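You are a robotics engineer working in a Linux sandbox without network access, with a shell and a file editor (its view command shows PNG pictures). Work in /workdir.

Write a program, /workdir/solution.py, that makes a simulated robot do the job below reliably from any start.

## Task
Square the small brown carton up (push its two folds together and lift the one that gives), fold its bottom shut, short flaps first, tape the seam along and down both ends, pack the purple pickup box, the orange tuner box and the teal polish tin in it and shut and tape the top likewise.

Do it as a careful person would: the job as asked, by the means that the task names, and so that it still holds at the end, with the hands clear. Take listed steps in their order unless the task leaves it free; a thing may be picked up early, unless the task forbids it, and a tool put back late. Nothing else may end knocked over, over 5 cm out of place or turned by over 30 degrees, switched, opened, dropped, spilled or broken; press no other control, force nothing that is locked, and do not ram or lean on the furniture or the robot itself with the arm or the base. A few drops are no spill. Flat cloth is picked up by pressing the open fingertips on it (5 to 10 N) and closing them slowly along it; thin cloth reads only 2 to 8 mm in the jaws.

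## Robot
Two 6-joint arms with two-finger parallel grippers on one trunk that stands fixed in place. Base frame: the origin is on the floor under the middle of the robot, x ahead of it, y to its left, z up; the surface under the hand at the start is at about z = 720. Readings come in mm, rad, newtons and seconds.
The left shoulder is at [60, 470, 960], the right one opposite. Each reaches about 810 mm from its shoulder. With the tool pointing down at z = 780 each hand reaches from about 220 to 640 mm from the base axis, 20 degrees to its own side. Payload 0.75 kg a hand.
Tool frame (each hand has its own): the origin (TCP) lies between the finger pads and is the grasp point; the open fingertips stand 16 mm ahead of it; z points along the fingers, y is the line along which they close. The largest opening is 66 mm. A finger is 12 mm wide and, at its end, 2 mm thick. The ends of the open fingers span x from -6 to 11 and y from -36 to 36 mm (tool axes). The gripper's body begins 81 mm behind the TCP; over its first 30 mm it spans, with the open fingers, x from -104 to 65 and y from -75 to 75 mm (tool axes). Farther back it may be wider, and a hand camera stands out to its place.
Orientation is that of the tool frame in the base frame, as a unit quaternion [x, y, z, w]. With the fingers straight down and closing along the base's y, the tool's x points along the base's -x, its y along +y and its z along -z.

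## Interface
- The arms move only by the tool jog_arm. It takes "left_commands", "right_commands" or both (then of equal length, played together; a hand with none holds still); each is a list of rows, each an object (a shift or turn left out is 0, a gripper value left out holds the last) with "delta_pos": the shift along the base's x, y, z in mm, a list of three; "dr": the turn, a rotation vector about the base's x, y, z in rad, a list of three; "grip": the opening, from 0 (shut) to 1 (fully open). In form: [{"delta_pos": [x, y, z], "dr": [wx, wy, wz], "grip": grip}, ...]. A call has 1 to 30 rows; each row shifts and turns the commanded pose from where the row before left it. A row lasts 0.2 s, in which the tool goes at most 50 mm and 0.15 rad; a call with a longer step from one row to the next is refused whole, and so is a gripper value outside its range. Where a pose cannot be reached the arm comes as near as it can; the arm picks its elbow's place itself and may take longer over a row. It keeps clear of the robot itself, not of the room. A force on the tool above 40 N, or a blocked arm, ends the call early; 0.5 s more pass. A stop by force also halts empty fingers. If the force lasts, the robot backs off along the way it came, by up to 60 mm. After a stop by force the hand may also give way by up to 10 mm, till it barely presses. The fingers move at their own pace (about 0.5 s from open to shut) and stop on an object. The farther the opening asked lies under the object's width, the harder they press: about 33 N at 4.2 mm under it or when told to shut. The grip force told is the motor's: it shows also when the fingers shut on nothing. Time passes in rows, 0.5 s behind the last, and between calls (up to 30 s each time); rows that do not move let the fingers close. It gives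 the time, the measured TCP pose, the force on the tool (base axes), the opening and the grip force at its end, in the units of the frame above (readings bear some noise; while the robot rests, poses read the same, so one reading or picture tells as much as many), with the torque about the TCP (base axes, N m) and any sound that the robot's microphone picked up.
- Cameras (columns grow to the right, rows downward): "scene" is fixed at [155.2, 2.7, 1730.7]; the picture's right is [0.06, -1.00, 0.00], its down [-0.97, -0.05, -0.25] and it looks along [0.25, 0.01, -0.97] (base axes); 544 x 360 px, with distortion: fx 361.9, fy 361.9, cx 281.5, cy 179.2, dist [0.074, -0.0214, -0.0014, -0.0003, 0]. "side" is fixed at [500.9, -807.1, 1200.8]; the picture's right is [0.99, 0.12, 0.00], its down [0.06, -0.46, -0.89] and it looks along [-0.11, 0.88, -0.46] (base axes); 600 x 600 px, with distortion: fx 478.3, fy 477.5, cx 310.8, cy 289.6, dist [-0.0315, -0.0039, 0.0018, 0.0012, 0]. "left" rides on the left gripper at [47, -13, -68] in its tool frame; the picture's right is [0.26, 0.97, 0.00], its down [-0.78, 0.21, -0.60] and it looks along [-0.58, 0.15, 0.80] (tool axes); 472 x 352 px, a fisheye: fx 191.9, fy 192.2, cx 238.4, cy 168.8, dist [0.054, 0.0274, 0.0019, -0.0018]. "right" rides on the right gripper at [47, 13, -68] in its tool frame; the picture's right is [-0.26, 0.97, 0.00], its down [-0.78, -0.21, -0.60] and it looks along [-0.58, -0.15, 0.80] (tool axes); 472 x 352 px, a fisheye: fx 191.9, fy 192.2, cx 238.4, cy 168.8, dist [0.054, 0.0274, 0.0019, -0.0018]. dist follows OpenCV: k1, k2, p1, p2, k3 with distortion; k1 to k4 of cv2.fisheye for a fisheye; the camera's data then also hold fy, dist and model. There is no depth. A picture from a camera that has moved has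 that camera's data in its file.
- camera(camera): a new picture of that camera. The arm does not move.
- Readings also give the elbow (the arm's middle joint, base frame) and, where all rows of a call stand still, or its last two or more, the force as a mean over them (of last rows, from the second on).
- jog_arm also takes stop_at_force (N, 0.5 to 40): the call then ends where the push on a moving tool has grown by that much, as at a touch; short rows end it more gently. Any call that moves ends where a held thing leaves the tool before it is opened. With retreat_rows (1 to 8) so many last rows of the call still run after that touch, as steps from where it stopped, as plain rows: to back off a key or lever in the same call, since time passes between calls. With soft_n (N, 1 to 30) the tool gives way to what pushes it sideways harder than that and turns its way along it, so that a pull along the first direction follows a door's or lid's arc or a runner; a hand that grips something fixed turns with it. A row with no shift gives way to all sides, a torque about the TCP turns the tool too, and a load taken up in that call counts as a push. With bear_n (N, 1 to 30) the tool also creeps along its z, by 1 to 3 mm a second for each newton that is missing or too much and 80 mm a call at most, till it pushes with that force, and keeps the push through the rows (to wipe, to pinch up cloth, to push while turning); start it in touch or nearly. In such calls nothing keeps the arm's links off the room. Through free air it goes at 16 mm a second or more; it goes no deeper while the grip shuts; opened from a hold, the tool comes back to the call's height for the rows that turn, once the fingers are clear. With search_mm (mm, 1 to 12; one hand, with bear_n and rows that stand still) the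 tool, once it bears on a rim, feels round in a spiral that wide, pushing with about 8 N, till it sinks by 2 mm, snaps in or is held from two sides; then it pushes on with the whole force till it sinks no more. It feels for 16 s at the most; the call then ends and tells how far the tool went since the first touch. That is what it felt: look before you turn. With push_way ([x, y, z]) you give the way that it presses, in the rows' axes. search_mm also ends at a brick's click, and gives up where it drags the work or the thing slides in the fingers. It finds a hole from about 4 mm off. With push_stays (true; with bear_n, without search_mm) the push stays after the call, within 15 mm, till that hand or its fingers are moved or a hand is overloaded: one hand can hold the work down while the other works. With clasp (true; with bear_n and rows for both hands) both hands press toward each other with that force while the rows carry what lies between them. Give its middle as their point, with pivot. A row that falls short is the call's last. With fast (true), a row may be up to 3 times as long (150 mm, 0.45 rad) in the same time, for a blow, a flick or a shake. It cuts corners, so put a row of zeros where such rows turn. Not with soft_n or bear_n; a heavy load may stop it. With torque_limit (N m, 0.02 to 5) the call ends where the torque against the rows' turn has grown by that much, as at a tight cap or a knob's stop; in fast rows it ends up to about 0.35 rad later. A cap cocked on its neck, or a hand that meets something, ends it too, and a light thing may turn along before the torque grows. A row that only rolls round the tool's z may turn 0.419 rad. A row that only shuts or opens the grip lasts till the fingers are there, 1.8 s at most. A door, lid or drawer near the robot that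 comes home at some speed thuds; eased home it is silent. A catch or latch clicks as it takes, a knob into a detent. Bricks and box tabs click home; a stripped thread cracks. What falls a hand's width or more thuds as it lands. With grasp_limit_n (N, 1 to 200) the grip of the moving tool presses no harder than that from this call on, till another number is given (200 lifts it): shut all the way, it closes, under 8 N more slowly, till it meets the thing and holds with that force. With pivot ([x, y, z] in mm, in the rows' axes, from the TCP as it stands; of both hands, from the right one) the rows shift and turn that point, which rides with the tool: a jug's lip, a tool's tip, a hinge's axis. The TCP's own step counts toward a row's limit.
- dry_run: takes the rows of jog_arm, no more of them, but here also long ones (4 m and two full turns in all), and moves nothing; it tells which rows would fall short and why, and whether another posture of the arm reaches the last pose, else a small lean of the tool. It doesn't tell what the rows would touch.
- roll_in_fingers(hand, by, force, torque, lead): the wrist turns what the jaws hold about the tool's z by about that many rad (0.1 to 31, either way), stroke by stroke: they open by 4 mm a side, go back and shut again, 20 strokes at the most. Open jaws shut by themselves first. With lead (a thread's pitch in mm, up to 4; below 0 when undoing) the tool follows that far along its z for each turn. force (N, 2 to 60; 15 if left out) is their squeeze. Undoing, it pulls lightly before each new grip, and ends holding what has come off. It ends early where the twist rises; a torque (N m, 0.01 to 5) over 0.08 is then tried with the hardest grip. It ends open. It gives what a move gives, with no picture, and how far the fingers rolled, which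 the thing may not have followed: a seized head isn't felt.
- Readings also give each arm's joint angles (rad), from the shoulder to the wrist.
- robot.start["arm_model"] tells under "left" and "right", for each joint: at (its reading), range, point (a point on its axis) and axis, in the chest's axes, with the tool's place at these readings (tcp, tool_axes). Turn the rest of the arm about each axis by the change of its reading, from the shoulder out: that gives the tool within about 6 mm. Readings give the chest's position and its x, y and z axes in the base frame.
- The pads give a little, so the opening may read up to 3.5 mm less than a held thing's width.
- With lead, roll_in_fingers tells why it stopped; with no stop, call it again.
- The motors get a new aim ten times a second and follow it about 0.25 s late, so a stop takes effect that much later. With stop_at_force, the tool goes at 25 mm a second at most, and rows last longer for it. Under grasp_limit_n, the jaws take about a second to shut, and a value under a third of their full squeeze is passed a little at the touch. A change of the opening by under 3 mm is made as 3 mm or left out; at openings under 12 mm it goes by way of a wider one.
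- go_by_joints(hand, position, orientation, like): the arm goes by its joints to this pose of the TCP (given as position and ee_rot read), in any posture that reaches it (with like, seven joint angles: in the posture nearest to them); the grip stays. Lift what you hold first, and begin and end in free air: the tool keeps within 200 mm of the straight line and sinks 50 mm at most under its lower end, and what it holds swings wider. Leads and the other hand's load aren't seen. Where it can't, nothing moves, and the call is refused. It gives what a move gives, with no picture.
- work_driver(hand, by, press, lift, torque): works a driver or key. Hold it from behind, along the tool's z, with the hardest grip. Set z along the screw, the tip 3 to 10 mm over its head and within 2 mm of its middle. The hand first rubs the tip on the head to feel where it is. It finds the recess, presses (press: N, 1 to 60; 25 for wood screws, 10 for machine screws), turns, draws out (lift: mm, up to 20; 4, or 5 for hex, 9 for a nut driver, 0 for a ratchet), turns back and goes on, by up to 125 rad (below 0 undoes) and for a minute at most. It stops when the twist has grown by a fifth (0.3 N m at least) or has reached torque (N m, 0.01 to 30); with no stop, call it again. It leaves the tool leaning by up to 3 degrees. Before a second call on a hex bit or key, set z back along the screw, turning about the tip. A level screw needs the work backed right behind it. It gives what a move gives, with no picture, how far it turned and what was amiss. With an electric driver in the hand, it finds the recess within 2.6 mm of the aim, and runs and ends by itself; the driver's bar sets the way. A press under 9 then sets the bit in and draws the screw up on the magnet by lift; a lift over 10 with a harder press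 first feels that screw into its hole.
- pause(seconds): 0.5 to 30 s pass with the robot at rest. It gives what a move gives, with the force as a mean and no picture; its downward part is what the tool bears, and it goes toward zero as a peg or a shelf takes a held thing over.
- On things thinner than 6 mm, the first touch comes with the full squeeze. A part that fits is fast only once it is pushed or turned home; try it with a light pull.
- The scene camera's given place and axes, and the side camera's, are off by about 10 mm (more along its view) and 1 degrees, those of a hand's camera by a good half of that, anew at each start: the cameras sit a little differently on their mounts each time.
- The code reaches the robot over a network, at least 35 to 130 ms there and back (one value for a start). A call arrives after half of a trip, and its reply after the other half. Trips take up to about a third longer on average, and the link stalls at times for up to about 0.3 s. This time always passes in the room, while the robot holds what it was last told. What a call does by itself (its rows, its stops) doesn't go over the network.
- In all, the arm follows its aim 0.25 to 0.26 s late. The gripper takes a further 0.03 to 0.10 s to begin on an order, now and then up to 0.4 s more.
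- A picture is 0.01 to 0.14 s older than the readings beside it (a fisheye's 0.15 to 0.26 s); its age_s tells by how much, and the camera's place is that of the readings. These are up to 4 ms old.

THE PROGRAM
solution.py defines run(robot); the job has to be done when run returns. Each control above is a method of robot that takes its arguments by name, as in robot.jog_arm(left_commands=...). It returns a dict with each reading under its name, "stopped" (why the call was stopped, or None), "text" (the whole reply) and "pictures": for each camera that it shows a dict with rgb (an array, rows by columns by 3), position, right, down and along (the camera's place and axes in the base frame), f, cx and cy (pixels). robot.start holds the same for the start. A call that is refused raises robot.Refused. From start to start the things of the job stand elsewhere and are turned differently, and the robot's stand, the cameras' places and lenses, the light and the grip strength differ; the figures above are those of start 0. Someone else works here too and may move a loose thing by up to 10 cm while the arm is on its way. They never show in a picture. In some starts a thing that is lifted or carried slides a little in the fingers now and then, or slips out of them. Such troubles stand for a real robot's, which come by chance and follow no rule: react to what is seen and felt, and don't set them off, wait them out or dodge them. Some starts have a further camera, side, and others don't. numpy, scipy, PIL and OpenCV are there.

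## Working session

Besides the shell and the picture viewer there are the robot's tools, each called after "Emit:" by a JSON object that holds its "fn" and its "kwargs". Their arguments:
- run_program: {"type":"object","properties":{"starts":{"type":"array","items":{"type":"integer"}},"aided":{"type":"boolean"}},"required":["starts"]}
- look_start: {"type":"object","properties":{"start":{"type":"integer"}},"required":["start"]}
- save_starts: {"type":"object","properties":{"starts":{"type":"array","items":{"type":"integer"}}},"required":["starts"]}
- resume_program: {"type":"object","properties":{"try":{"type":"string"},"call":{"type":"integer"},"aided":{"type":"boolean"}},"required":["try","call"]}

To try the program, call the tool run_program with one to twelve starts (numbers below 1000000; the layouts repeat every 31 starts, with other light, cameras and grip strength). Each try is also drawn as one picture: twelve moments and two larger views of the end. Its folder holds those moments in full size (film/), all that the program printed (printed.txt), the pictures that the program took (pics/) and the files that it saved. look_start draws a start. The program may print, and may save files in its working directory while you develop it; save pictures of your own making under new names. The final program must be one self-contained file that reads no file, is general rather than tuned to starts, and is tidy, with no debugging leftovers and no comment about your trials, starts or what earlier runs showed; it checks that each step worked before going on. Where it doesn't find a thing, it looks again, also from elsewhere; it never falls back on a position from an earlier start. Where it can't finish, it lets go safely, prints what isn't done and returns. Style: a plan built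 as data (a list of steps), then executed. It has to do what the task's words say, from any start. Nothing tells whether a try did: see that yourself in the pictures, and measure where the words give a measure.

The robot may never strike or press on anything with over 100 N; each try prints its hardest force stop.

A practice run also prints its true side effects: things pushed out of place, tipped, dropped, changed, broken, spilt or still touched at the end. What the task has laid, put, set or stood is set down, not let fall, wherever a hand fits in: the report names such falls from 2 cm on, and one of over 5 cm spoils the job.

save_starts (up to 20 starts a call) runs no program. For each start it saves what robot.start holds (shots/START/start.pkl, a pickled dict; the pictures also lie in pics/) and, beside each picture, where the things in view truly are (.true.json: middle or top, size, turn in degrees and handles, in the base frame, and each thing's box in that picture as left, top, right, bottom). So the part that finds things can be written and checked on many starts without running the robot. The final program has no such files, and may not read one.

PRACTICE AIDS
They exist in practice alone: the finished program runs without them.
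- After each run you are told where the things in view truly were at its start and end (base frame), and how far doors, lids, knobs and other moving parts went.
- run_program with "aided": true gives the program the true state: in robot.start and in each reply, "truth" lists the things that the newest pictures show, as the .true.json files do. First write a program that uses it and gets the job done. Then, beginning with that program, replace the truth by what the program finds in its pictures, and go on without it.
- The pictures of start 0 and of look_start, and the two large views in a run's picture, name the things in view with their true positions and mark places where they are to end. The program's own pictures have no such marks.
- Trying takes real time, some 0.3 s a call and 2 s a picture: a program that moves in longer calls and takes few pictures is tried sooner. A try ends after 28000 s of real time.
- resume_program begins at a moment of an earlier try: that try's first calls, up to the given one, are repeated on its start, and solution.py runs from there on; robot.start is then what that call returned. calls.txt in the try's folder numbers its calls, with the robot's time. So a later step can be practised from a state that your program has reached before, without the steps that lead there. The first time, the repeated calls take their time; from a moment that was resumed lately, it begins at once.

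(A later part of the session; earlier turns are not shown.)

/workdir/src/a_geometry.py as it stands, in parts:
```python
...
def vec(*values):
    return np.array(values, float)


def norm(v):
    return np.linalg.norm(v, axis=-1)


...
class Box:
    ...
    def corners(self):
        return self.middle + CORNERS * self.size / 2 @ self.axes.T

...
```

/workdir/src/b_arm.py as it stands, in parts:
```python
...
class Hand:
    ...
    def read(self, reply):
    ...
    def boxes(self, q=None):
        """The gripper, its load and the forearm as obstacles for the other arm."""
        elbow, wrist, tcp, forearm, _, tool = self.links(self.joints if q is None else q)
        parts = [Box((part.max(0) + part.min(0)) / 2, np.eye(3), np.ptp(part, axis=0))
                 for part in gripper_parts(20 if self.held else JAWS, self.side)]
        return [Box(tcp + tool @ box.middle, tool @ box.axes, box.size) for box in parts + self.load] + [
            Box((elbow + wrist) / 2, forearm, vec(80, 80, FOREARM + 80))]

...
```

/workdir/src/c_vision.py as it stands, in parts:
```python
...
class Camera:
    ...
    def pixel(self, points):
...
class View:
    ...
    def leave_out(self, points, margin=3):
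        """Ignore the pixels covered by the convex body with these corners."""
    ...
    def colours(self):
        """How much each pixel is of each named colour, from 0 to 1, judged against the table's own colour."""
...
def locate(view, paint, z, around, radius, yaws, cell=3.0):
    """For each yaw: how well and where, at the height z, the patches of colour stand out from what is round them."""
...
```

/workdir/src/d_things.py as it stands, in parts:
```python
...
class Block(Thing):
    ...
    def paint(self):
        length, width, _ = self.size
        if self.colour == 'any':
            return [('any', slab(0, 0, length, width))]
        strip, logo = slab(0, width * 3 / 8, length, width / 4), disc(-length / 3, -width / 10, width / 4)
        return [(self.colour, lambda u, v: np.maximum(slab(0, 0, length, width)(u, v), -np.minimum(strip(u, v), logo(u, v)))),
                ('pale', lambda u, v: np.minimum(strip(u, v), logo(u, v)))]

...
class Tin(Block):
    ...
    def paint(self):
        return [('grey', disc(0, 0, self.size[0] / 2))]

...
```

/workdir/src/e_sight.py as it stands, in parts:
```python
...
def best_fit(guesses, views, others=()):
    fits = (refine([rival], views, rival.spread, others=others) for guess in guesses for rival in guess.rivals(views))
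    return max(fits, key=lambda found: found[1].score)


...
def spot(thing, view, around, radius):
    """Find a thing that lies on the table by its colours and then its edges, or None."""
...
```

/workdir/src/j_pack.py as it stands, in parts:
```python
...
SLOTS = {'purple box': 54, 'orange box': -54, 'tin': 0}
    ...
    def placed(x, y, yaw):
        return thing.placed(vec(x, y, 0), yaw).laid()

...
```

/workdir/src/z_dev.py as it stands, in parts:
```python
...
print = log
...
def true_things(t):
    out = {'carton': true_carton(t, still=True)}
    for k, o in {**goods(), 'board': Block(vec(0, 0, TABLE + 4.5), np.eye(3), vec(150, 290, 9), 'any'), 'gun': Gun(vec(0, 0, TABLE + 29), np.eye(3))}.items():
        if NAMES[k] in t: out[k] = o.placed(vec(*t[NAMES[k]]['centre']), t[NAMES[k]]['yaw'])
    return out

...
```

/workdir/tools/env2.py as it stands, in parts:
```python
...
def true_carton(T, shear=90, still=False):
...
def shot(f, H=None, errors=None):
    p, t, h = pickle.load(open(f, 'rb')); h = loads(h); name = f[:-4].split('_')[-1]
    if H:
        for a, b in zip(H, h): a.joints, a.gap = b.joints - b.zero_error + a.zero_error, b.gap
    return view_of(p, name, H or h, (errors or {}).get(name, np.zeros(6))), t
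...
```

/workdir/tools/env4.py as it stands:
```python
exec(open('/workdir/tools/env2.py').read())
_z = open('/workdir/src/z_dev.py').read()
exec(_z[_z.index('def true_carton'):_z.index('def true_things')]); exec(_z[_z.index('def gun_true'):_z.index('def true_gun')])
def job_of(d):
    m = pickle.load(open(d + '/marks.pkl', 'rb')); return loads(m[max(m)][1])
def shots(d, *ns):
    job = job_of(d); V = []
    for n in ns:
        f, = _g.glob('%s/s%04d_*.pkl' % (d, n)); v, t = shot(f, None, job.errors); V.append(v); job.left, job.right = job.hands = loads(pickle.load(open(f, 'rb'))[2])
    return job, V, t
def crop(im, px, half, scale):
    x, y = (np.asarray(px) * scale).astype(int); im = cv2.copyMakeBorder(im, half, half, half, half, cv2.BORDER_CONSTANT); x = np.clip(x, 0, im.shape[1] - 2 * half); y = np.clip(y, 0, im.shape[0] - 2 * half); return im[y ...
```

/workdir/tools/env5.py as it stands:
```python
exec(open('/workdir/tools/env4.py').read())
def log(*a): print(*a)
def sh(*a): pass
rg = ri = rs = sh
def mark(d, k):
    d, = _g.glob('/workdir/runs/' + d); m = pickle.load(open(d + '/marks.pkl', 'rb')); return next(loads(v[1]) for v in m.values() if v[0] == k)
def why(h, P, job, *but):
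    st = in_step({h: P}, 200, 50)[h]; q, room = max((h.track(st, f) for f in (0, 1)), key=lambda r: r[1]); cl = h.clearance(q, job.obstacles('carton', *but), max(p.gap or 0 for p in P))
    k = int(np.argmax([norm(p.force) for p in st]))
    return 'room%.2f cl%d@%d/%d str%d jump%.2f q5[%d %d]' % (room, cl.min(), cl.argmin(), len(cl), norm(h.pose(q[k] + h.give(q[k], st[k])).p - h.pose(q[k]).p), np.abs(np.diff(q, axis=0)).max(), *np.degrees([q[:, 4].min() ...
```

```bash
cd /workdir; for s in 50 58 55; do echo "-- $s"; awk '/== 8/{f=1} f' runs/083_start$s/log.txt | grep -E " (low|down|again|at end|open|held) r |shows|TROUB|== |look (purple|orange|tin) m0.[0-3]|near l|!" | cut -c1-135 | head -$([ $s = 50 ] && echo 11 || echo 34); done
```

```text
-- 50
438 == 8 pack the purple box t849
446 near l e[0 -1 0] f[-2 2 1] o40 r e[1 0 -1] f[-2 -2 1] o39 C[353 21 772] d-68 th87
449  ! stopped in row 1 (left hand): the held thing left the tool; the commanded pose is now the measured one 
495 held r e[-1 1 -1] f[-1 -4 2] o53 in [24 1 3] C [-255 31] z [720.0, 760.0] tilt 0 dy0 C[420 -178] d-53 
501 low r e[-2 0 -2] f[2 1 -3] o53 in [23 1 5] C [12 5] z [733.0, 778.0] tilt 2 dy0 C[420 -178] d-53 
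508 down r e[2 3 8] f[0 0 -4] o53 in [24 2 5] C [8 19] z [737.0, 784.0] tilt 4 dy0 C[424 -175] d-54 
509 open r e[4 4 10] f[-1 -1 -2] o66 in [31 3 21] C [8 20] z [724.0, 767.0] tilt 4 dy1 C[424 -174] d-54 
512 again r e[0 1 0] f[-2 0 5] o54 in [28 1 14] C [9 19] z [724.0, 767.0] tilt 4 dy0 C[424 -174] d-54 
513 at end r e[-1 4 2] f[3 4 0] o54 in [28 1 18] C [51 11] z [725.0, 783.0] tilt 19 dy1 C[422 -185] d-54 
514 open r e[0 3 3] f[3 3 1] o66 in [32 1 25] C [55 12] z [727.0, 767.0] tilt 0 dy0 C[422 -185] d-54 
520  shows [0 0 0.4 0]
-- 58
415 == 8 pack the purple box t844
425 near l e[1 0 0] f[-1 2 2] o40 r e[0 -1 -2] f[-2 -1 1] o39 C[361 -38 772] d-66 th87
476 held r e[0 4 1] f[-2 -3 2] o54 in [24 -3 5] C [-231 25] z [720.0, 760.0] tilt 0 dy-1 C[413 -192] d-54 
482 low r e[-1 2 0] f[-2 -1 -2] o54 in [28 2 3] C [8 6] z [740.0, 781.0] tilt 0 dy-1 C[413 -192] d-54 
485 down r e[-3 1 5] f[0 0 -6] o54 in [28 2 3] C [5 8] z [737.0, 779.0] tilt 1 dy0 C[413 -192] d-54 
486 open r e[0 4 11] f[0 1 -2] o66 in [38 1 19] C [5 9] z [724.0, 764.0] tilt 0 dy-1 C[413 -192] d-54 
489 again r e[0 1 0] f[-2 -1 5] o54 in [36 2 12] C [4 8] z [724.0, 764.0] tilt 0 dy-1 C[413 -192] d-54 
490 at end r e[-1 6 1] f[0 2 7] o54 in [36 2 13] C [36 9] z [724.0, 783.0] tilt 18 dy0 C[420 -207] d-54 
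491 open r e[0 5 2] f[2 3 7] o66 in [39 2 20] C [40 9] z [727.0, 767.0] tilt 0 dy-2 C[420 -207] d-54 
497  shows [0 0.1 0.8 0]
497 == 9 pack the orange box t968
538 held r e[-2 0 -2] f[-2 -4 0] o49 in [21 -3 5] C [-250 24] z [720.0, 765.0] tilt 0 dy0 C[420 -207] d-54 
546 low r e[1 1 0] f[-3 0 -2] o49 in [25 2 3] C [-18 10] z [740.0, 785.0] tilt 0 dy0 C[420 -207] d-54 
551 down r e[1 0 4] f[-2 -3 2] o49 in [25 1 3] C [-20 9] z [734.0, 784.0] tilt 3 dy0 C[421 -207] d-54 
552 open r e[0 1 4] f[-3 -2 2] o62 in [29 -2 14] C [-19 9] z [724.0, 773.0] tilt 5 dy0 C[421 -208] d-54 
555 again r e[2 0 0] f[-2 -2 1] o51 in [31 1 17] C [-21 9] z [724.0, 773.0] tilt 5 dy3 C[421 -208] d-54 
556 at end r e[4 -2 0] f[2 1 0] o50 in [31 2 17] C [-63 8] z [727.0, 793.0] tilt 23 dy1 C[420 -206] d-54 
557 open r e[3 -1 0] f[1 0 0] o66 in [33 0 27] C [-65 10] z [727.0, 772.0] tilt 0 dy3 C[420 -206] d-54 
563  shows [1 0 1 0]
563 == 10 pack the tin t1057
605 held r e[1 0 2] f[-2 -4 1] o51 in [0 -2 22] C [-269 51] z [720.0, 770.0] tilt 0 dy88 C[420 -206] d-54 
612 low r e[2 15 8] f[-5 8 32] o51 in [5 2 7] C [-17 39] z [754.0, 813.0] tilt 8 dy79 C[420 -206] d-54 
619  ! the right wrist leant on something, up to 8 N
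619 down r e[22 21 2] f[-12 -9 22] o50 in [6 0 7] C [-21 44] z [756.0, 809.0] tilt 4 dy79 C[469 -152] d-56 
620  ! the right wrist leant on something, up to 6 N
620 open r e[25 20 2] f[-3 -7 17] o64 in [31 -2 28] C [-15 44] z [723.0, 777.0] tilt 4 dy76 C[469 -152] d-56 
621  ! the right wrist leant on something, up to 4 N
624 TROUBLE [('pack', 2404)] [(486, 'purple pickup box'), (620, 'teal polish tin'), (621, 'purple pickup box'), (621, 'orange tuner box
639  ! stopped in row 3 (right hand): the force on the tool passed its limit at 44 N (the readings are from after the 
639 TROUBLE [('pack', 2384), ('bring', 1662), ('settle', 367), ('move', 353)] [(486, 'purple pickup box'), (620, 'teal polish tin'), (6
657 near l e[1 -1 -1] f[-3 3 1] o39 r e[4 -4 -1] f[-2 -3 2] o40 C[445 -171 772] d-44 th87 T[-1 2 9 -2]
684  look tin m0.29 n90 err [-253 310 0]
689  look tin m0.30 n136 err [-254 321 0]
689 TROUBLE [('pack', 2386), ('pass_on', 2338), ('pick', 2282), ('check', 1332)] [(486, 'purple pickup box'), (620, 'teal polish tin'),
-- 55
451 == 8 pack the purple box t858
459 near l e[0 1 0] f[-3 3 2] o40 r e[-2 0 0] f[-2 -1 1] o40 C[374 -100 772] d-64 th87
509 held r e[-2 1 1] f[-1 -4 4] o54 in [24 -3 5] C [-236 20] z [720.0, 760.0] tilt 0 dy0 C[412 -191] d-54 
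516 low r e[-1 1 -1] f[-2 -2 -1] o54 in [25 1 3] C [13 5] z [740.0, 780.0] tilt 0 dy0 C[412 -191] d-54 
519 down r e[1 1 6] f[-2 -2 -2] o54 in [25 1 3] C [13 10] z [737.0, 779.0] tilt 1 dy0 C[412 -191] d-54 
520 open r e[1 1 7] f[-1 0 0] o66 in [31 2 15] C [13 10] z [724.0, 768.0] tilt 4 dy0 C[412 -191] d-54 
524 again r e[2 1 0] f[-2 -2 2] o55 in [33 0 12] C [14 10] z [724.0, 768.0] tilt 4 dy-1 C[412 -191] d-54 
525 at end r e[0 5 0] f[1 3 2] o55 in [33 0 13] C [37 12] z [724.0, 787.0] tilt 21 dy0 C[419 -214] d-53 
526 open r e[0 4 0] f[2 1 6] o66 in [36 -5 22] C [46 13] z [727.0, 767.0] tilt 0 dy0 C[419 -214] d-53 
532  shows [0 0 0 0]
532 == 9 pack the orange box t979
540 near l e[1 -2 3] f[-4 4 2] o39 r e[2 -2 -1] f[-3 -1 2] o39 C[419 -214 772] d-53 th88
589 held r e[-1 1 0] f[-3 -4 3] o49 in [25 -2 6] C [-237 31] z [720.0, 765.0] tilt 0 dy0 C[415 -195] d-53 
596 low r e[0 1 0] f[-1 -1 -1] o49 in [26 0 5] C [-12 5] z [741.0, 786.0] tilt 0 dy0 C[415 -195] d-53 
599 down r e[1 1 3] f[-2 -3 0] o49 in [26 1 5] C [-16 9] z [731.0, 779.0] tilt 2 dy0 C[415 -195] d-53 
600 open r e[1 3 4] f[-2 -2 1] o62 in [30 -2 12] C [-15 8] z [724.0, 773.0] tilt 5 dy-1 C[415 -196] d-53 
603 again r e[0 -2 -1] f[1 0 2] o50 in [30 2 16] C [-17 8] z [724.0, 773.0] tilt 5 dy1 C[415 -196] d-53 
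604 at end r e[-1 -3 -3] f[2 1 2] o50 in [30 1 16] C [-60 2] z [727.0, 788.0] tilt 22 dy1 C[415 -196] d-53 
605 open r e[-2 -2 -3] f[-1 0 1] o66 in [31 5 24] C [-67 3] z [727.0, 772.0] tilt 0 dy-3 C[415 -196] d-53 
611  shows [1 0.1 0.5 0.9]
611 == 10 pack the tin t1095
652 held r e[1 1 4] f[-2 -3 1] o50 in [4 -2 22] C [-265 53] z [720.0, 770.0] tilt 0 dy-47 C[415 -196] d-53 
659 low r e[-4 8 4] f[-12 5 29] o50 in [7 1 18] C [-27 31] z [742.0, 797.0] tilt 4 dy-46 C[424 -210] d-55 
666 down r e[13 13 5] f[-4 -3 0] o50 in [7 0 18] C [-31 43] z [747.0, 800.0] tilt 3 dy-47 C[463 -175] d-53 
667 open r e[12 17 7] f[-5 -3 2] o63 in [18 -7 35] C [-32 42] z [727.0, 784.0] tilt 6 dy-51 C[468 -176] d-53 
673  shows [0.1 0.4 0.4 1]
673 == 11 fold the short top flaps t1182
678  ! stopped in row 3 (right hand): the force on the tool passed its limit at 47 N (the readings are from after the 
678 TROUBLE [('fold_short_flaps', 1791), ('bring', 1662), ('settle', 367), ('move', 353)] [(520, 'purple pickup box'), (526, 'purple pi
696 near l e[-1 1 -1] f[-4 4 1] o40 r e[2 -1 -1] f[-3 -1 2] o40 C[459 -185 772] d-52 th88 T[0 0 5 0]
716  ! stopped in row 6 (right hand): the arm was blocked (hand on something outside); the commanded pose is now the 
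716 TROUBLE [('fold_short_flaps', 1795), ('follow', 1777), ('move', 353), ('send', 348)] [(520, 'purple pickup box'), (526, 'purple pic
736 near l e[-3 0 -1] f[-2 3 2] o40 r e[0 -1 0] f[-2 -1 2] o40 C[400 -148 772] d-52 th88 T[0 1 5 1]
756  ! stopped in row 6 (right hand): the arm was blocked (hand on something outside); the commanded pose is now the 
```

```bash
cd /workdir; cat tools/env2.py | head -50; cat > /tmp/t3.py <<'E'
exec(open('/workdir/tools/env5.py').read())
ims=[]
for r,n in (('083_start50',520),('083_start55',532),('083_start58',624),('083_start55',673),('083_start59',None),('083_start66',None)):
    d='/workdir/runs/'+r
    if n is None: n=[int(l.split()[0]) for l in open(d+'/log.txt') if 'shows' in l][-1]
    job,(v,),t = shots(d,n); c = true_carton(t, still=True)
    px = v.camera.pixel(c.middle); im = cv2.resize(v.rgb, None, fx=3, fy=3, interpolation=cv2.INTER_CUBIC)
    col = cv2.resize((np.dstack([v.colours[k] for k in ('orange','grey','purple')])*255).astype(np.uint8), None, fx=3, fy=3)
    ims.append(np.vstack([crop(im, px, 140, 3), crop(col, px, 140, 3)]))
cv2.imwrite('/workdir/view/m.png', np.hstack(ims)[...,::-1])
E
python3 /tmp/t3.py
```

```text
import glob as _g, json, pickle, os, sys, time
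for _f in sorted(_g.glob('/workdir/src/[a-y]_*.py')): exec(compile(open(_f).read(), _f, 'exec'), globals())
np.set_printoptions(precision=1, suppress=True, linewidth=200)
def start(s): return pickle.load(open(f'/workdir/shots/{s}/start.pkl', 'rb'))
def truth0(s):
    t = {}
    for c in ['scene', 'side', 'left', 'right']:
        for th in json.load(open(f'/workdir/shots/{s}/pics/000_{c}.true.json'))['things']: t[th['name'].replace('small brown ', '')] = th
    return t
def draw(view, cam, outline, scale=2, im=None, colour=(0, 255, 255)):
    if im is None: im = cv2.resize(view.rgb, None, fx=scale, fy=scale, interpolation=cv2.INTER_CUBIC)
    _, _, px, n = outline.pieces(view, cam, 5)
    for p in (px + 0.5) * scale - 0.5: cv2.circle(im, (int(p[0] * 16), int(p[1] * 16)), 14, colour, -1, cv2.LINE_AA, 4)
    return im
def sheet(ims, cols, path='/workdir/view/m.png'):
    h = max(i.shape[0] for i in ims); w = max(i.shape[1] for i in ims); o = np.zeros((h * -(-len(ims) // cols), w * cols, 3), np.uint8)
    for k, i in enumerate(ims): o[k // cols * h:k // cols * h + i.shape[0], k % cols * w:k % cols * w + i.shape[1]] = i
    cv2.imwrite(path, o[..., ::-1])
def label(im, t): im = np.ascontiguousarray(im); cv2.putText(im, str(t), (3, 13), 0, 0.45, (255, 255, 0)); return im
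NAMES = {'carton': 'carton', 'board': 'order board', 'purple box': 'purple pickup box', 'orange box': 'orange tuner box', 'tin': 'teal polish tin', 'gun': 'red tape gun'}
def true_carton(T, shear=90, still=False):
    T = {k[7:]: t for k, t in T.items() if k.startswith('carton ') and 'pivot' in t}
    n = max(t.get('n', 0) for t in T.values()); T = {k: t for k, t in T.items() if t.get('n', 0) == n or still}
    th = [180 - t['now'] if k == 'back wall' else t['now'] for k, t in T.items() if k.endswith('wall')]
    m = Carton(vec(0, 0, 0), np.eye(3), th[0] if th else shear, np.zeros((2, 4))); A, B = [], []; g = m.slant; o = np.cross(g, Z)
    for k, t in T.items():
        w = k.split()
        if w[1] == 'wall': p, ax = m.at(*{'right': (1, -1), 'back': (1, 1), 'left': (-1, 1)}[w[0]]), Z
        else:
            e = 1 if w[1] == 'bottom' else -1; m.bends[(e + 1) // 2, ['front', 'right', 'back', 'left'].index(w[0])] = t['now']
            p, ax = {'front': (m.at(0, -1, e * 50.5) - Y * 1.7, -X), 'back': (m.at(0, 1, e * 50.5) + Y * 1.7, X), 'right': (m.at(1, 0, e * 47) + o * 1.7, -g), 'left': (m.at(-1, 0, e * 47) - o * 1.7, g)}[w[0]]; ax = ax * e
        A += [p - ax * 30, p + ax * 30]; B += [vec(*t['pivot']) - vec(*t['axis']) * 30, vec(*t['pivot']) + vec(*t['axis']) * 30]
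    A, B = np.array(A), np.array(B); R = Rotation.align_vectors(B - B.mean(0), A - A.mean(0))[0].as_matrix()
    return Carton(B.mean(0) - R @ A.mean(0), R, m.shear, m.bends)
def true_things(t):
    out = {'carton': true_carton(t, still=True)}
    for k, o in {**goods(), 'board': Block(vec(0, 0, TABLE + 4.5), np.eye(3), vec(150, 290, 9), 'any'), 'gun': Gun(vec(0, 0, TABLE + 29), np.eye(3))}.items():
        if NAMES[k] in t: out[k] = o.placed(vec(*t[NAMES[k]]['centre']), t[NAMES[k]]['yaw'])
    return out
import io
class _U(pickle.Unpickler):
    def persistent_load(s, i): return None if i == 'robot' else globals()[i]
def loads(b): return _U(io.BytesIO(b)).load()
def shot(f, H=None, errors=None):
    p, t, h = pickle.load(open(f, 'rb')); h = loads(h); name = f[:-4].split('_')[-1]
    if H:
        for a, b in zip(H, h): a.joints, a.gap = b.joints - b.zero_error + a.zero_error, b.gap
    return view_of(p, name, H or h, (errors or {}).get(name, np.zeros(6))), t
SURVEYS = sorted(_g.glob('/workdir/runs/06[12]_*'))
def last_truth(d): return pickle.load(open(sorted(_g.glob(d + '/s*.pkl'))[-1], 'rb'))[1]
```

View /workdir/view/m.png

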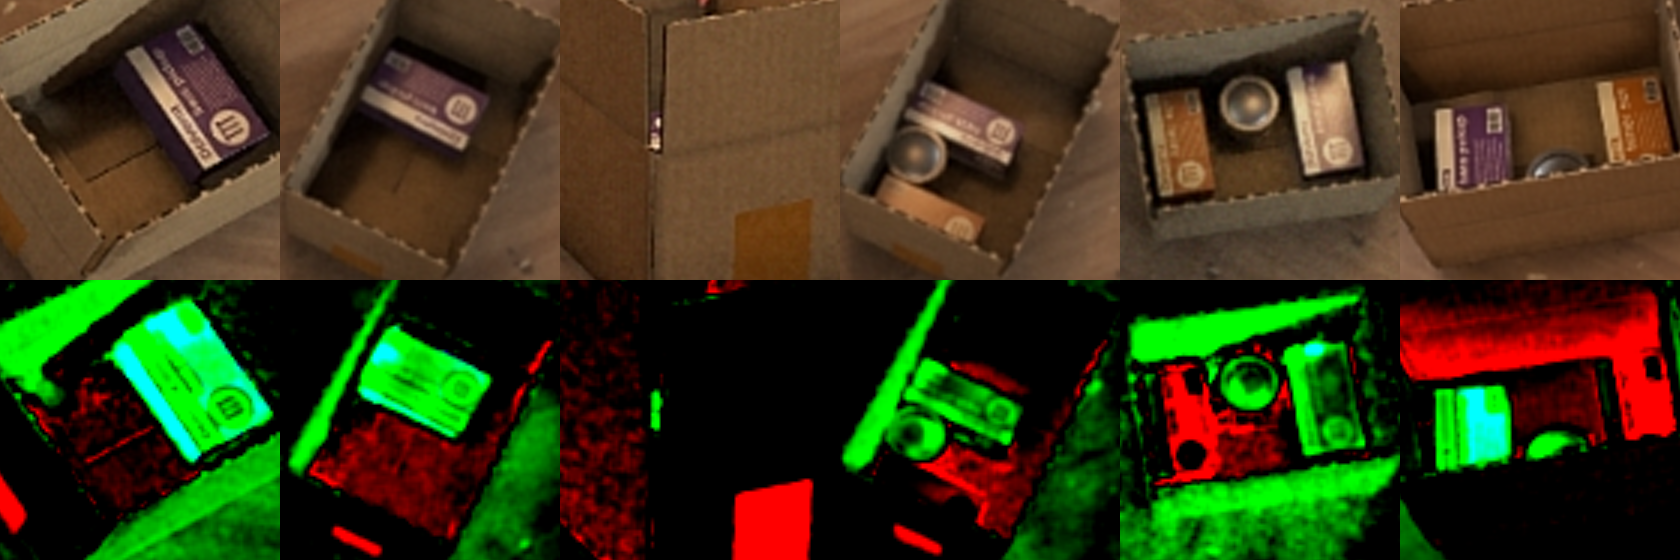

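```bash
cd /workdir; cat > tools/t_spot.py <<'E'
"""scores of true and false finds of the goods and the gun in saved scene / side pictures"""
exec(open('/workdir/tools/env5.py').read())
import random; random.seed(1)
def best(thing, view, around, radius):
    top = thing.middle[2] + thing.size[2] / 2 * (not isinstance(thing, Tin)); plain = len(thing.paint()) == 1
    yaws = [0] if isinstance(thing, Tin) else range(0, 360, 6)
    score, yaw, place = max(locate(view, thing.paint(), top, around, radius, yaws, 2.5), key=lambda p: p[0])
    (found,), r = best_fit([thing.placed(place, yaw)], [view]); return found, score, r.match, r.count
rows = []
for d in sorted(_g.glob('/workdir/runs/08[23]_*')):
    fs = _g.glob(d + '/s*_scene.pkl') + _g.glob(d + '/s*_side.pkl'); random.shuffle(fs); job = job_of(d)
    for f in fs[:5]:
        v, t = shot(f, None, job.errors); T = true_things(t); n = int(f.split('/')[-1][1:5])
        for name in SLOTS:
            if name not in T: continue
            th = T[name]; usable = v.usable.copy()
            for k, o in T.items():
                if k not in (name, 'board'):
                    for b in o.boxes(): v.leave_out(b.corners(), 0)
            for around in (th.middle, vec(random.uniform(300, 550), random.uniform(-350, 100), 0)):
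                found, s, m, c = best(th, v, around, 170); e = norm((found.middle - th.middle)[:2])
                if around is th.middle or e > 15: rows.append((name, v.name, e < 15, s, m, c, d[-2:], n))
            v.usable = usable
pickle.dump(rows, open('/tmp/spot.pkl', 'wb'))
for name in SLOTS:
    for cam in ('scene', 'side'):
        for ok in (True, False):
            R = np.array([r[3:6] for r in rows if r[:3] == (name, cam, ok)]).reshape(-1, 3); R = R[(R[:, 0] > 0.25) & (R[:, 1] > 0.3) | ok]
            if len(R): print(name[:3], cam, ok, len(R), 'score', np.percentile(R[:, 0] * 100, (0, 5, 20, 50, 90, 100)).round(), 'match', np.percentile(R[:, 1] * 100, (0, 5, 20, 50, 90, 100)).round(), 'sum', np.percentile((R[:, 0] + R[:, 1]) * 100, (0, 5, 20, 50, 90, 100)).round())
E
time python3 tools/t_spot.py
```

```text
pur scene True 44 score [31. 34. 52. 67. 75. 77.] match [61. 65. 77. 80. 83. 87.] sum [112. 113. 125. 148. 156. 161.]
pur scene False 19 score [25. 26. 26. 30. 39. 44.] match [30. 30. 32. 36. 54. 65.] sum [ 56.  57.  61.  66.  91. 110.]
pur side True 18 score [40. 49. 52. 55. 67. 68.] match [61. 62. 69. 73. 82. 83.] sum [105. 114. 123. 133. 141. 151.]
pur side False 10 score [25. 26. 27. 36. 50. 50.] match [30. 31. 33. 37. 39. 52.] sum [57. 60. 64. 77. 84. 87.]
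ora scene True 49 score [49. 51. 59. 61. 67. 71.] match [61. 62. 67. 73. 83. 87.] sum [120. 122. 126. 133. 147. 156.]
ora scene False 24 score [25. 26. 27. 30. 37. 49.] match [30. 31. 33. 37. 49. 54.] sum [57. 59. 61. 71. 81. 92.]
ora side True 15 score [31. 33. 37. 53. 55. 56.] match [43. 48. 64. 71. 80. 85.] sum [ 78.  80. 106. 122. 134. 141.]
ora side False 17 score [25. 25. 28. 32. 55. 58.] match [31. 32. 33. 37. 57. 76.] sum [ 59.  60.  62.  70. 111. 118.]
tin scene True 56 score [23. 50. 64. 73. 80. 86.] match [48. 50. 52. 57. 70. 77.] sum [ 90. 113. 124. 129. 142. 154.]
tin scene False 12 score [25. 27. 38. 44. 49. 53.] match [30. 31. 32. 37. 47. 58.] sum [59. 68. 76. 83. 88. 92.]
tin side True 5 score [57. 57. 58. 59. 78. 78.] match [32. 32. 33. 36. 59. 62.] sum [ 91.  95. 106. 114. 117. 119.]
tin side False 25 score [25. 30. 40. 61. 73. 77.] match [30. 31. 32. 35. 50. 60.] sum [ 61.  67.  76.  99. 115. 117.]
real	1m11.325s
user	1m10.830s
sys	0m0.398s
```

```bash
cd /workdir; awk '$1>=667 && $1<=760' runs/083_start55/log.txt | cut -c1-190 | grep -v "TROUBLE\|^[0-9]* fold" | head -24; echo; awk '$1>=621 && $1<=650' runs/083_start58/log.txt | cut -c1-190 | grep -v "TROUBLE\|^[0-9]* pack"; echo; awk '$1>=690' runs/083_start61/log.txt | cut -c1-190 | grep -v "^[0-9]* fold" | head -40
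```

```text
667 open r e[12 17 7] f[-5 -3 2] o63 in [18 -7 35] C [-32 42] z [727.0, 784.0] tilt 6 dy-51 C[468 -176] d-53 
671  look carton m0.54 n193 err [1 -1 0] th0 [3 0 0 1] C[456 -185 772] d-53 th87
673  shows [0.1 0.4 0.4 1]
673 == 11 fold the short top flaps t1182
677  look carton m0.63 n143 err [0 -1 0] th0 [1 1 0 1] C[456 -185 772] d-53 th88 B[90 90 0 90]
678  ! stopped in row 3 (right hand): the force on the tool passed its limit at 47 N (the readings are from after the 
683  l e[1 1 1] f[4 -2 -1] o39 r e[0 0 0] f[-2 -1 5] o40 C[456 -185 772] d-53 th88 T[0 0 16 0] B[90 90 0 90]
689  look carton m0.60 n168 err [0 -2 0] th0 [2 0 0 1] C[458 -185 772] d-51 th87 T[0 0 5 0]
693  look carton m0.66 n140 err [0 -1 0] th0 [1 1 0 1] C[459 -185 772] d-52 th88 T[0 0 5 0] B[0 90 0 90]
696 near l e[-1 1 -1] f[-4 4 1] o40 r e[2 -1 -1] f[-3 -1 2] o40 C[459 -185 772] d-52 th88 T[0 0 5 0]
697 shoved l e[-2 1 -2] f[3 -1 -3] o39 r e[2 -2 0] f[4 -1 -4] o40 C[385 -133 772] d-56 th88 T[0 0 5 0]
703  look carton m0.53 n173 err [0 -2 1] th0 [1 -1 0 0] C[384 -133 772] d-56 th88 T[0 0 5 0]
706  stances (0, 54) (0, 54)
711  look carton m0.58 n367 err [0 -2 0] th-1 [0 -1 0 -1] C[384 -133 772] d-56 th88 T[0 0 5 0]
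715  l e[-13 6 -19] f[-13 16 4] o0 r e[17 -26 -3] f[13 -11 -1] o0 C[389 -141 772] d-57 th88 T[0 2 5 3]
716  ! stopped in row 6 (right hand): the arm was blocked (hand on something outside); the commanded pose is now the 
721  l e[0 0 0] f[2 -2 -1] o0 r e[0 0 0] f[0 0 -1] o0 C[400 -148 772] d-52 th88 T[0 2 5 1]
728  look carton m0.56 n166 err [1 -1 0] th0 [2 -1 -1 3] C[400 -148 772] d-52 th87 T[0 1 5 0]
732  look carton m0.66 n125 err [1 -1 0] th0 [2 1 -1 1] C[400 -148 772] d-52 th88 T[0 1 5 1] B[0 90 0 90]
736 near l e[-3 0 -1] f[-2 3 2] o40 r e[0 -1 0] f[-2 -1 2] o40 C[400 -148 772] d-52 th88 T[0 1 5 1]
737 shoved l e[-3 0 -1] f[4 -1 -2] o38 r e[2 -4 -1] f[3 -4 -5] o40 C[385 -134 772] d-55 th88 T[0 1 5 1]
743  look carton m0.53 n179 err [0 -2 1] th0 [1 0 0 2] C[383 -133 772] d-56 th88 T[0 1 5 0]
746  stances (0, 54) (0, 54)
751  look carton m0.61 n384 err [1 -2 0] th-1 [0 0 -2 -2] C[384 -133 772] d-56 th88 T[0 1 5 1]

621  ! the right wrist leant on something, up to 4 N
624  look carton m0.70 n194 err [0 2 1] th0 [0 -1 0 1] C[444 -171 772] d-44 th87 T[0 0 -9 0]
629  l e[3 0 5] f[0 0 0] r e[8 59 18] f[1 0 0] o64 C[444 -171 772] d-44 th87 T[0 0 -9 0]
634  look carton m0.71 n194 err [0 3 1] th0 [-2 -1 0 1] C[444 -171 772] d-44 th87 T[0 0 -9 0]
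638  look carton m0.71 n109 err [-1 5 0] th0 [3 -2 -2 4] C[445 -171 772] d-44 th87 T[-1 1 6 -2]
639  ! stopped in row 3 (right hand): the force on the tool passed its limit at 44 N (the readings are from after the 
644  l e[0 0 0] f[2 -3 -2] o39 r e[0 0 0] f[1 0 2] o40 C[445 -171 772] d-44 th87 T[-1 2 13 -2]
650  look carton m0.72 n185 err [0 3 1] th1 [1 -1 0 2] C[445 -171 772] d-44 th87 T[-1 2 9 -2]

691 astride l e[-1 1 1] f[1 0 1] o66 in [5 3 18] C [-357 275] z [729.0, 779.0] tilt 0 dy-46 C[408 -188] d-54 
692 held l e[-2 2 -1] f[-1 0 4] o50 in [5 3 17] C [-358 275] z [729.0, 779.0] tilt 0 dy-46 C[408 -188] d-54 
695 low l e[0 -1 0] f[-4 3 -1] o50 in [1 2 16] C [-202 143] z [731.0, 782.0] tilt 0 dy-46 C[408 -188] d-54 
698 down l e[6 -2 8] f[-4 4 0] o50 in [2 2 16] C [-194 147] z [725.0, 775.0] tilt 0 dy-45 C[408 -188] d-54 
699 open l e[6 -2 8] f[0 0 0] o66 in [4 2 21] C [-196 146] z [720.0, 770.0] tilt 0 dy-45 C[408 -188] d-54 
705  look tin m0.68 n43 err [3 -1 0]
710  look tin m0.63 n89 err [2 -1 0]
712  look tin m0.60 n76 err [3 -1 0]
715 astride r e[1 0 0] f[-3 -5 1] o66 in [6 4 17] C [-196 146] z [720.0, 770.0] tilt 0 dy75 C[408 -188] d-54 
716 held r e[1 1 0] f[-3 -5 2] o50 in [7 3 17] C [-196 146] z [720.0, 770.0] tilt 0 dy75 C[408 -188] d-54 
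719 over r e[0 1 -2] f[4 3 -1] o50 in [3 2 16] C [-1 31] z [902.0, 952.0] tilt 0 dy75 C[408 -188] d-54 
722 low r e[2 0 0] f[-3 -5 3] o50 in [5 2 17] C [1 30] z [740.0, 790.0] tilt 1 dy75 C[408 -188] d-54 
727 down r e[2 1 2] f[-6 -4 8] o50 in [4 3 17] C [2 35] z [735.0, 786.0] tilt 1 dy75 C[408 -188] d-54 
728 open r e[4 1 1] f[-3 -4 5] o63 in [9 3 27] C [4 36] z [723.0, 774.0] tilt 0 dy74 C[408 -188] d-54 
732  look carton m0.49 n252 err [0 -2 -1] th0 [2 -1 0 1] C[407 -187 772] d-54 th86
733  shows [1 0.5 1 0.1]
733 == 11 fold the short top flaps t1286
737  look carton m0.45 n188 err [0 -2 -1] th-1 [3 1 0 38] C[408 -188 772] d-54 th87 T[-1 0 0 -38]
741 near l e[3 2 5] f[-4 4 0] o40 r e[1 -1 0] f[-3 -1 1] o40 C[408 -188 772] d-54 th87 T[-1 0 0 -32]
742 shoved l e[-1 0 5] f[4 -1 -4] o40 r e[1 -3 0] f[3 -4 -2] o40 C[385 -134 772] d-56 th87 T[-1 0 0 -29]
748  look carton m0.48 n242 err [1 -2 -1] th0 [0 -1 0 -7] C[387 -140 772] d-58 th87
751  stances (0, 54) (0, 54)
756  look carton m0.53 n385 err [0 -2 -1] th-1 [0 -1 1 23] C[388 -140 772] d-58 th87 T[-1 0 0 -29]
760  l e[0 0 -4] f[-2 2 2] o0 r e[-5 1 -5] f[6 -2 -1] o0 C[374 -121 772] d-60 th87 T[-1 7 0 -38]
761  l e[-1 0 -2] f[-2 2 6] o0 r e[4 -13 -5] f[2 -4 2] o0 C[369 -114 772] d-61 th87 T[-1 7 0 -13]
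762  l e[2 -7 27] f[-9 20 29] o0 r e[10 -18 1] f[-3 -10 11] o0 C[370 -115 772] d-60 th87 T[-1 2 0 -7]
769  look carton m0.42 n253 err [0 -3 -1] th-1 [1 60 1 76] C[372 -119 772] d-60 th87 T[-1 2 -1 -19]
769 == 12 fold the long top flaps t1372
775  stances (-8, 54) (0, 48)
780  look carton m0.42 n468 err [1 -3 -1] th-1 [1 61 2 74] C[372 -119 772] d-60 th87 T[-1 2 -1 -19]
785  l e[-2 4 -17] f[-3 8 13] r e[4 -23 -23] f[2 -5 0] C[368 -100 772] d-55 th87 T[-1 1 -1 120]
786  l e[-3 0 -6] f[-12 18 31] o62 r e[3 -23 -24] f[8 -5 -2] C[368 -100 772] d-55 th87 T[-1 1 -1 105]
787  ! stopped in row 3 (left hand): the force on the tool passed its limit at 40 N (the readings are from after the 
787 TROUBLE [('fold_long_flaps', 1812), ('follow', 1777), ('move', 353), ('send', 348)] [(546, 'purple pickup box'), (589, 'orange tuner box'), (728, 'teal polish tin'), (742, 'purple pickup
792  l e[2 0 1] f[0 0 1] o61 r e[0 0 0] f[-4 0 1] C[369 -101 772] d-55 th87 T[-1 1 1 99] B[90 90 90 0]
803  look carton m0.48 n242 err [1 -1 -1] th-1 [2 -1 0 -69] C[369 -100 772] d-55 th87 T[-1 1 1 63] B[90 90 90 0]
809  stances (-8, 54) (-8, 48)
814  look carton m0.52 n344 err [0 -1 -1] th0 [0 -2 1 -67] C[369 -100 772] d-55 th87 T[-1 1 1 63] B[90 90 90 0]
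819  l e[-4 6 -15] f[0 2 11] r e[3 -27 -23] f[3 -5 2] C[358 -85 772] d-53 th87 T[-1 1 1 120] B[90 90 90 0]
820  l e[-5 2 -7] f[-12 19 32] o62 r e[4 -26 -26] f[9 -5 -3] C[357 -85 772] d-53 th87 T[-1 1 1 107] B[90 90 90 0]
```

```bash
cd /workdir; ls; wc -l src/*.py; cat mk.sh; cat dev/x.py
```

```text
__pycache__
b.sh
bak_src_082
build.sh
dev
mk.sh
pics
runs
shots
solution.py
src
src_bak_063
start0
tools
view
    90 src/a_geometry.py
   349 src/b_arm.py
   255 src/c_vision.py
   251 src/d_things.py
   248 src/e_sight.py
   216 src/f_job.py
   261 src/g_square.py
   161 src/h_flaps.py
   318 src/i_tape.py
   255 src/j_pack.py
    81 src/y_plan.py
   132 src/z_dev.py
  2617 total
#!/bin/bash
cd /workdir; cat src/[a-z]_*.py dev/x.py > solution.py; python3 -m py_compile solution.py
RETRY=1; ATTEMPTS=4
```

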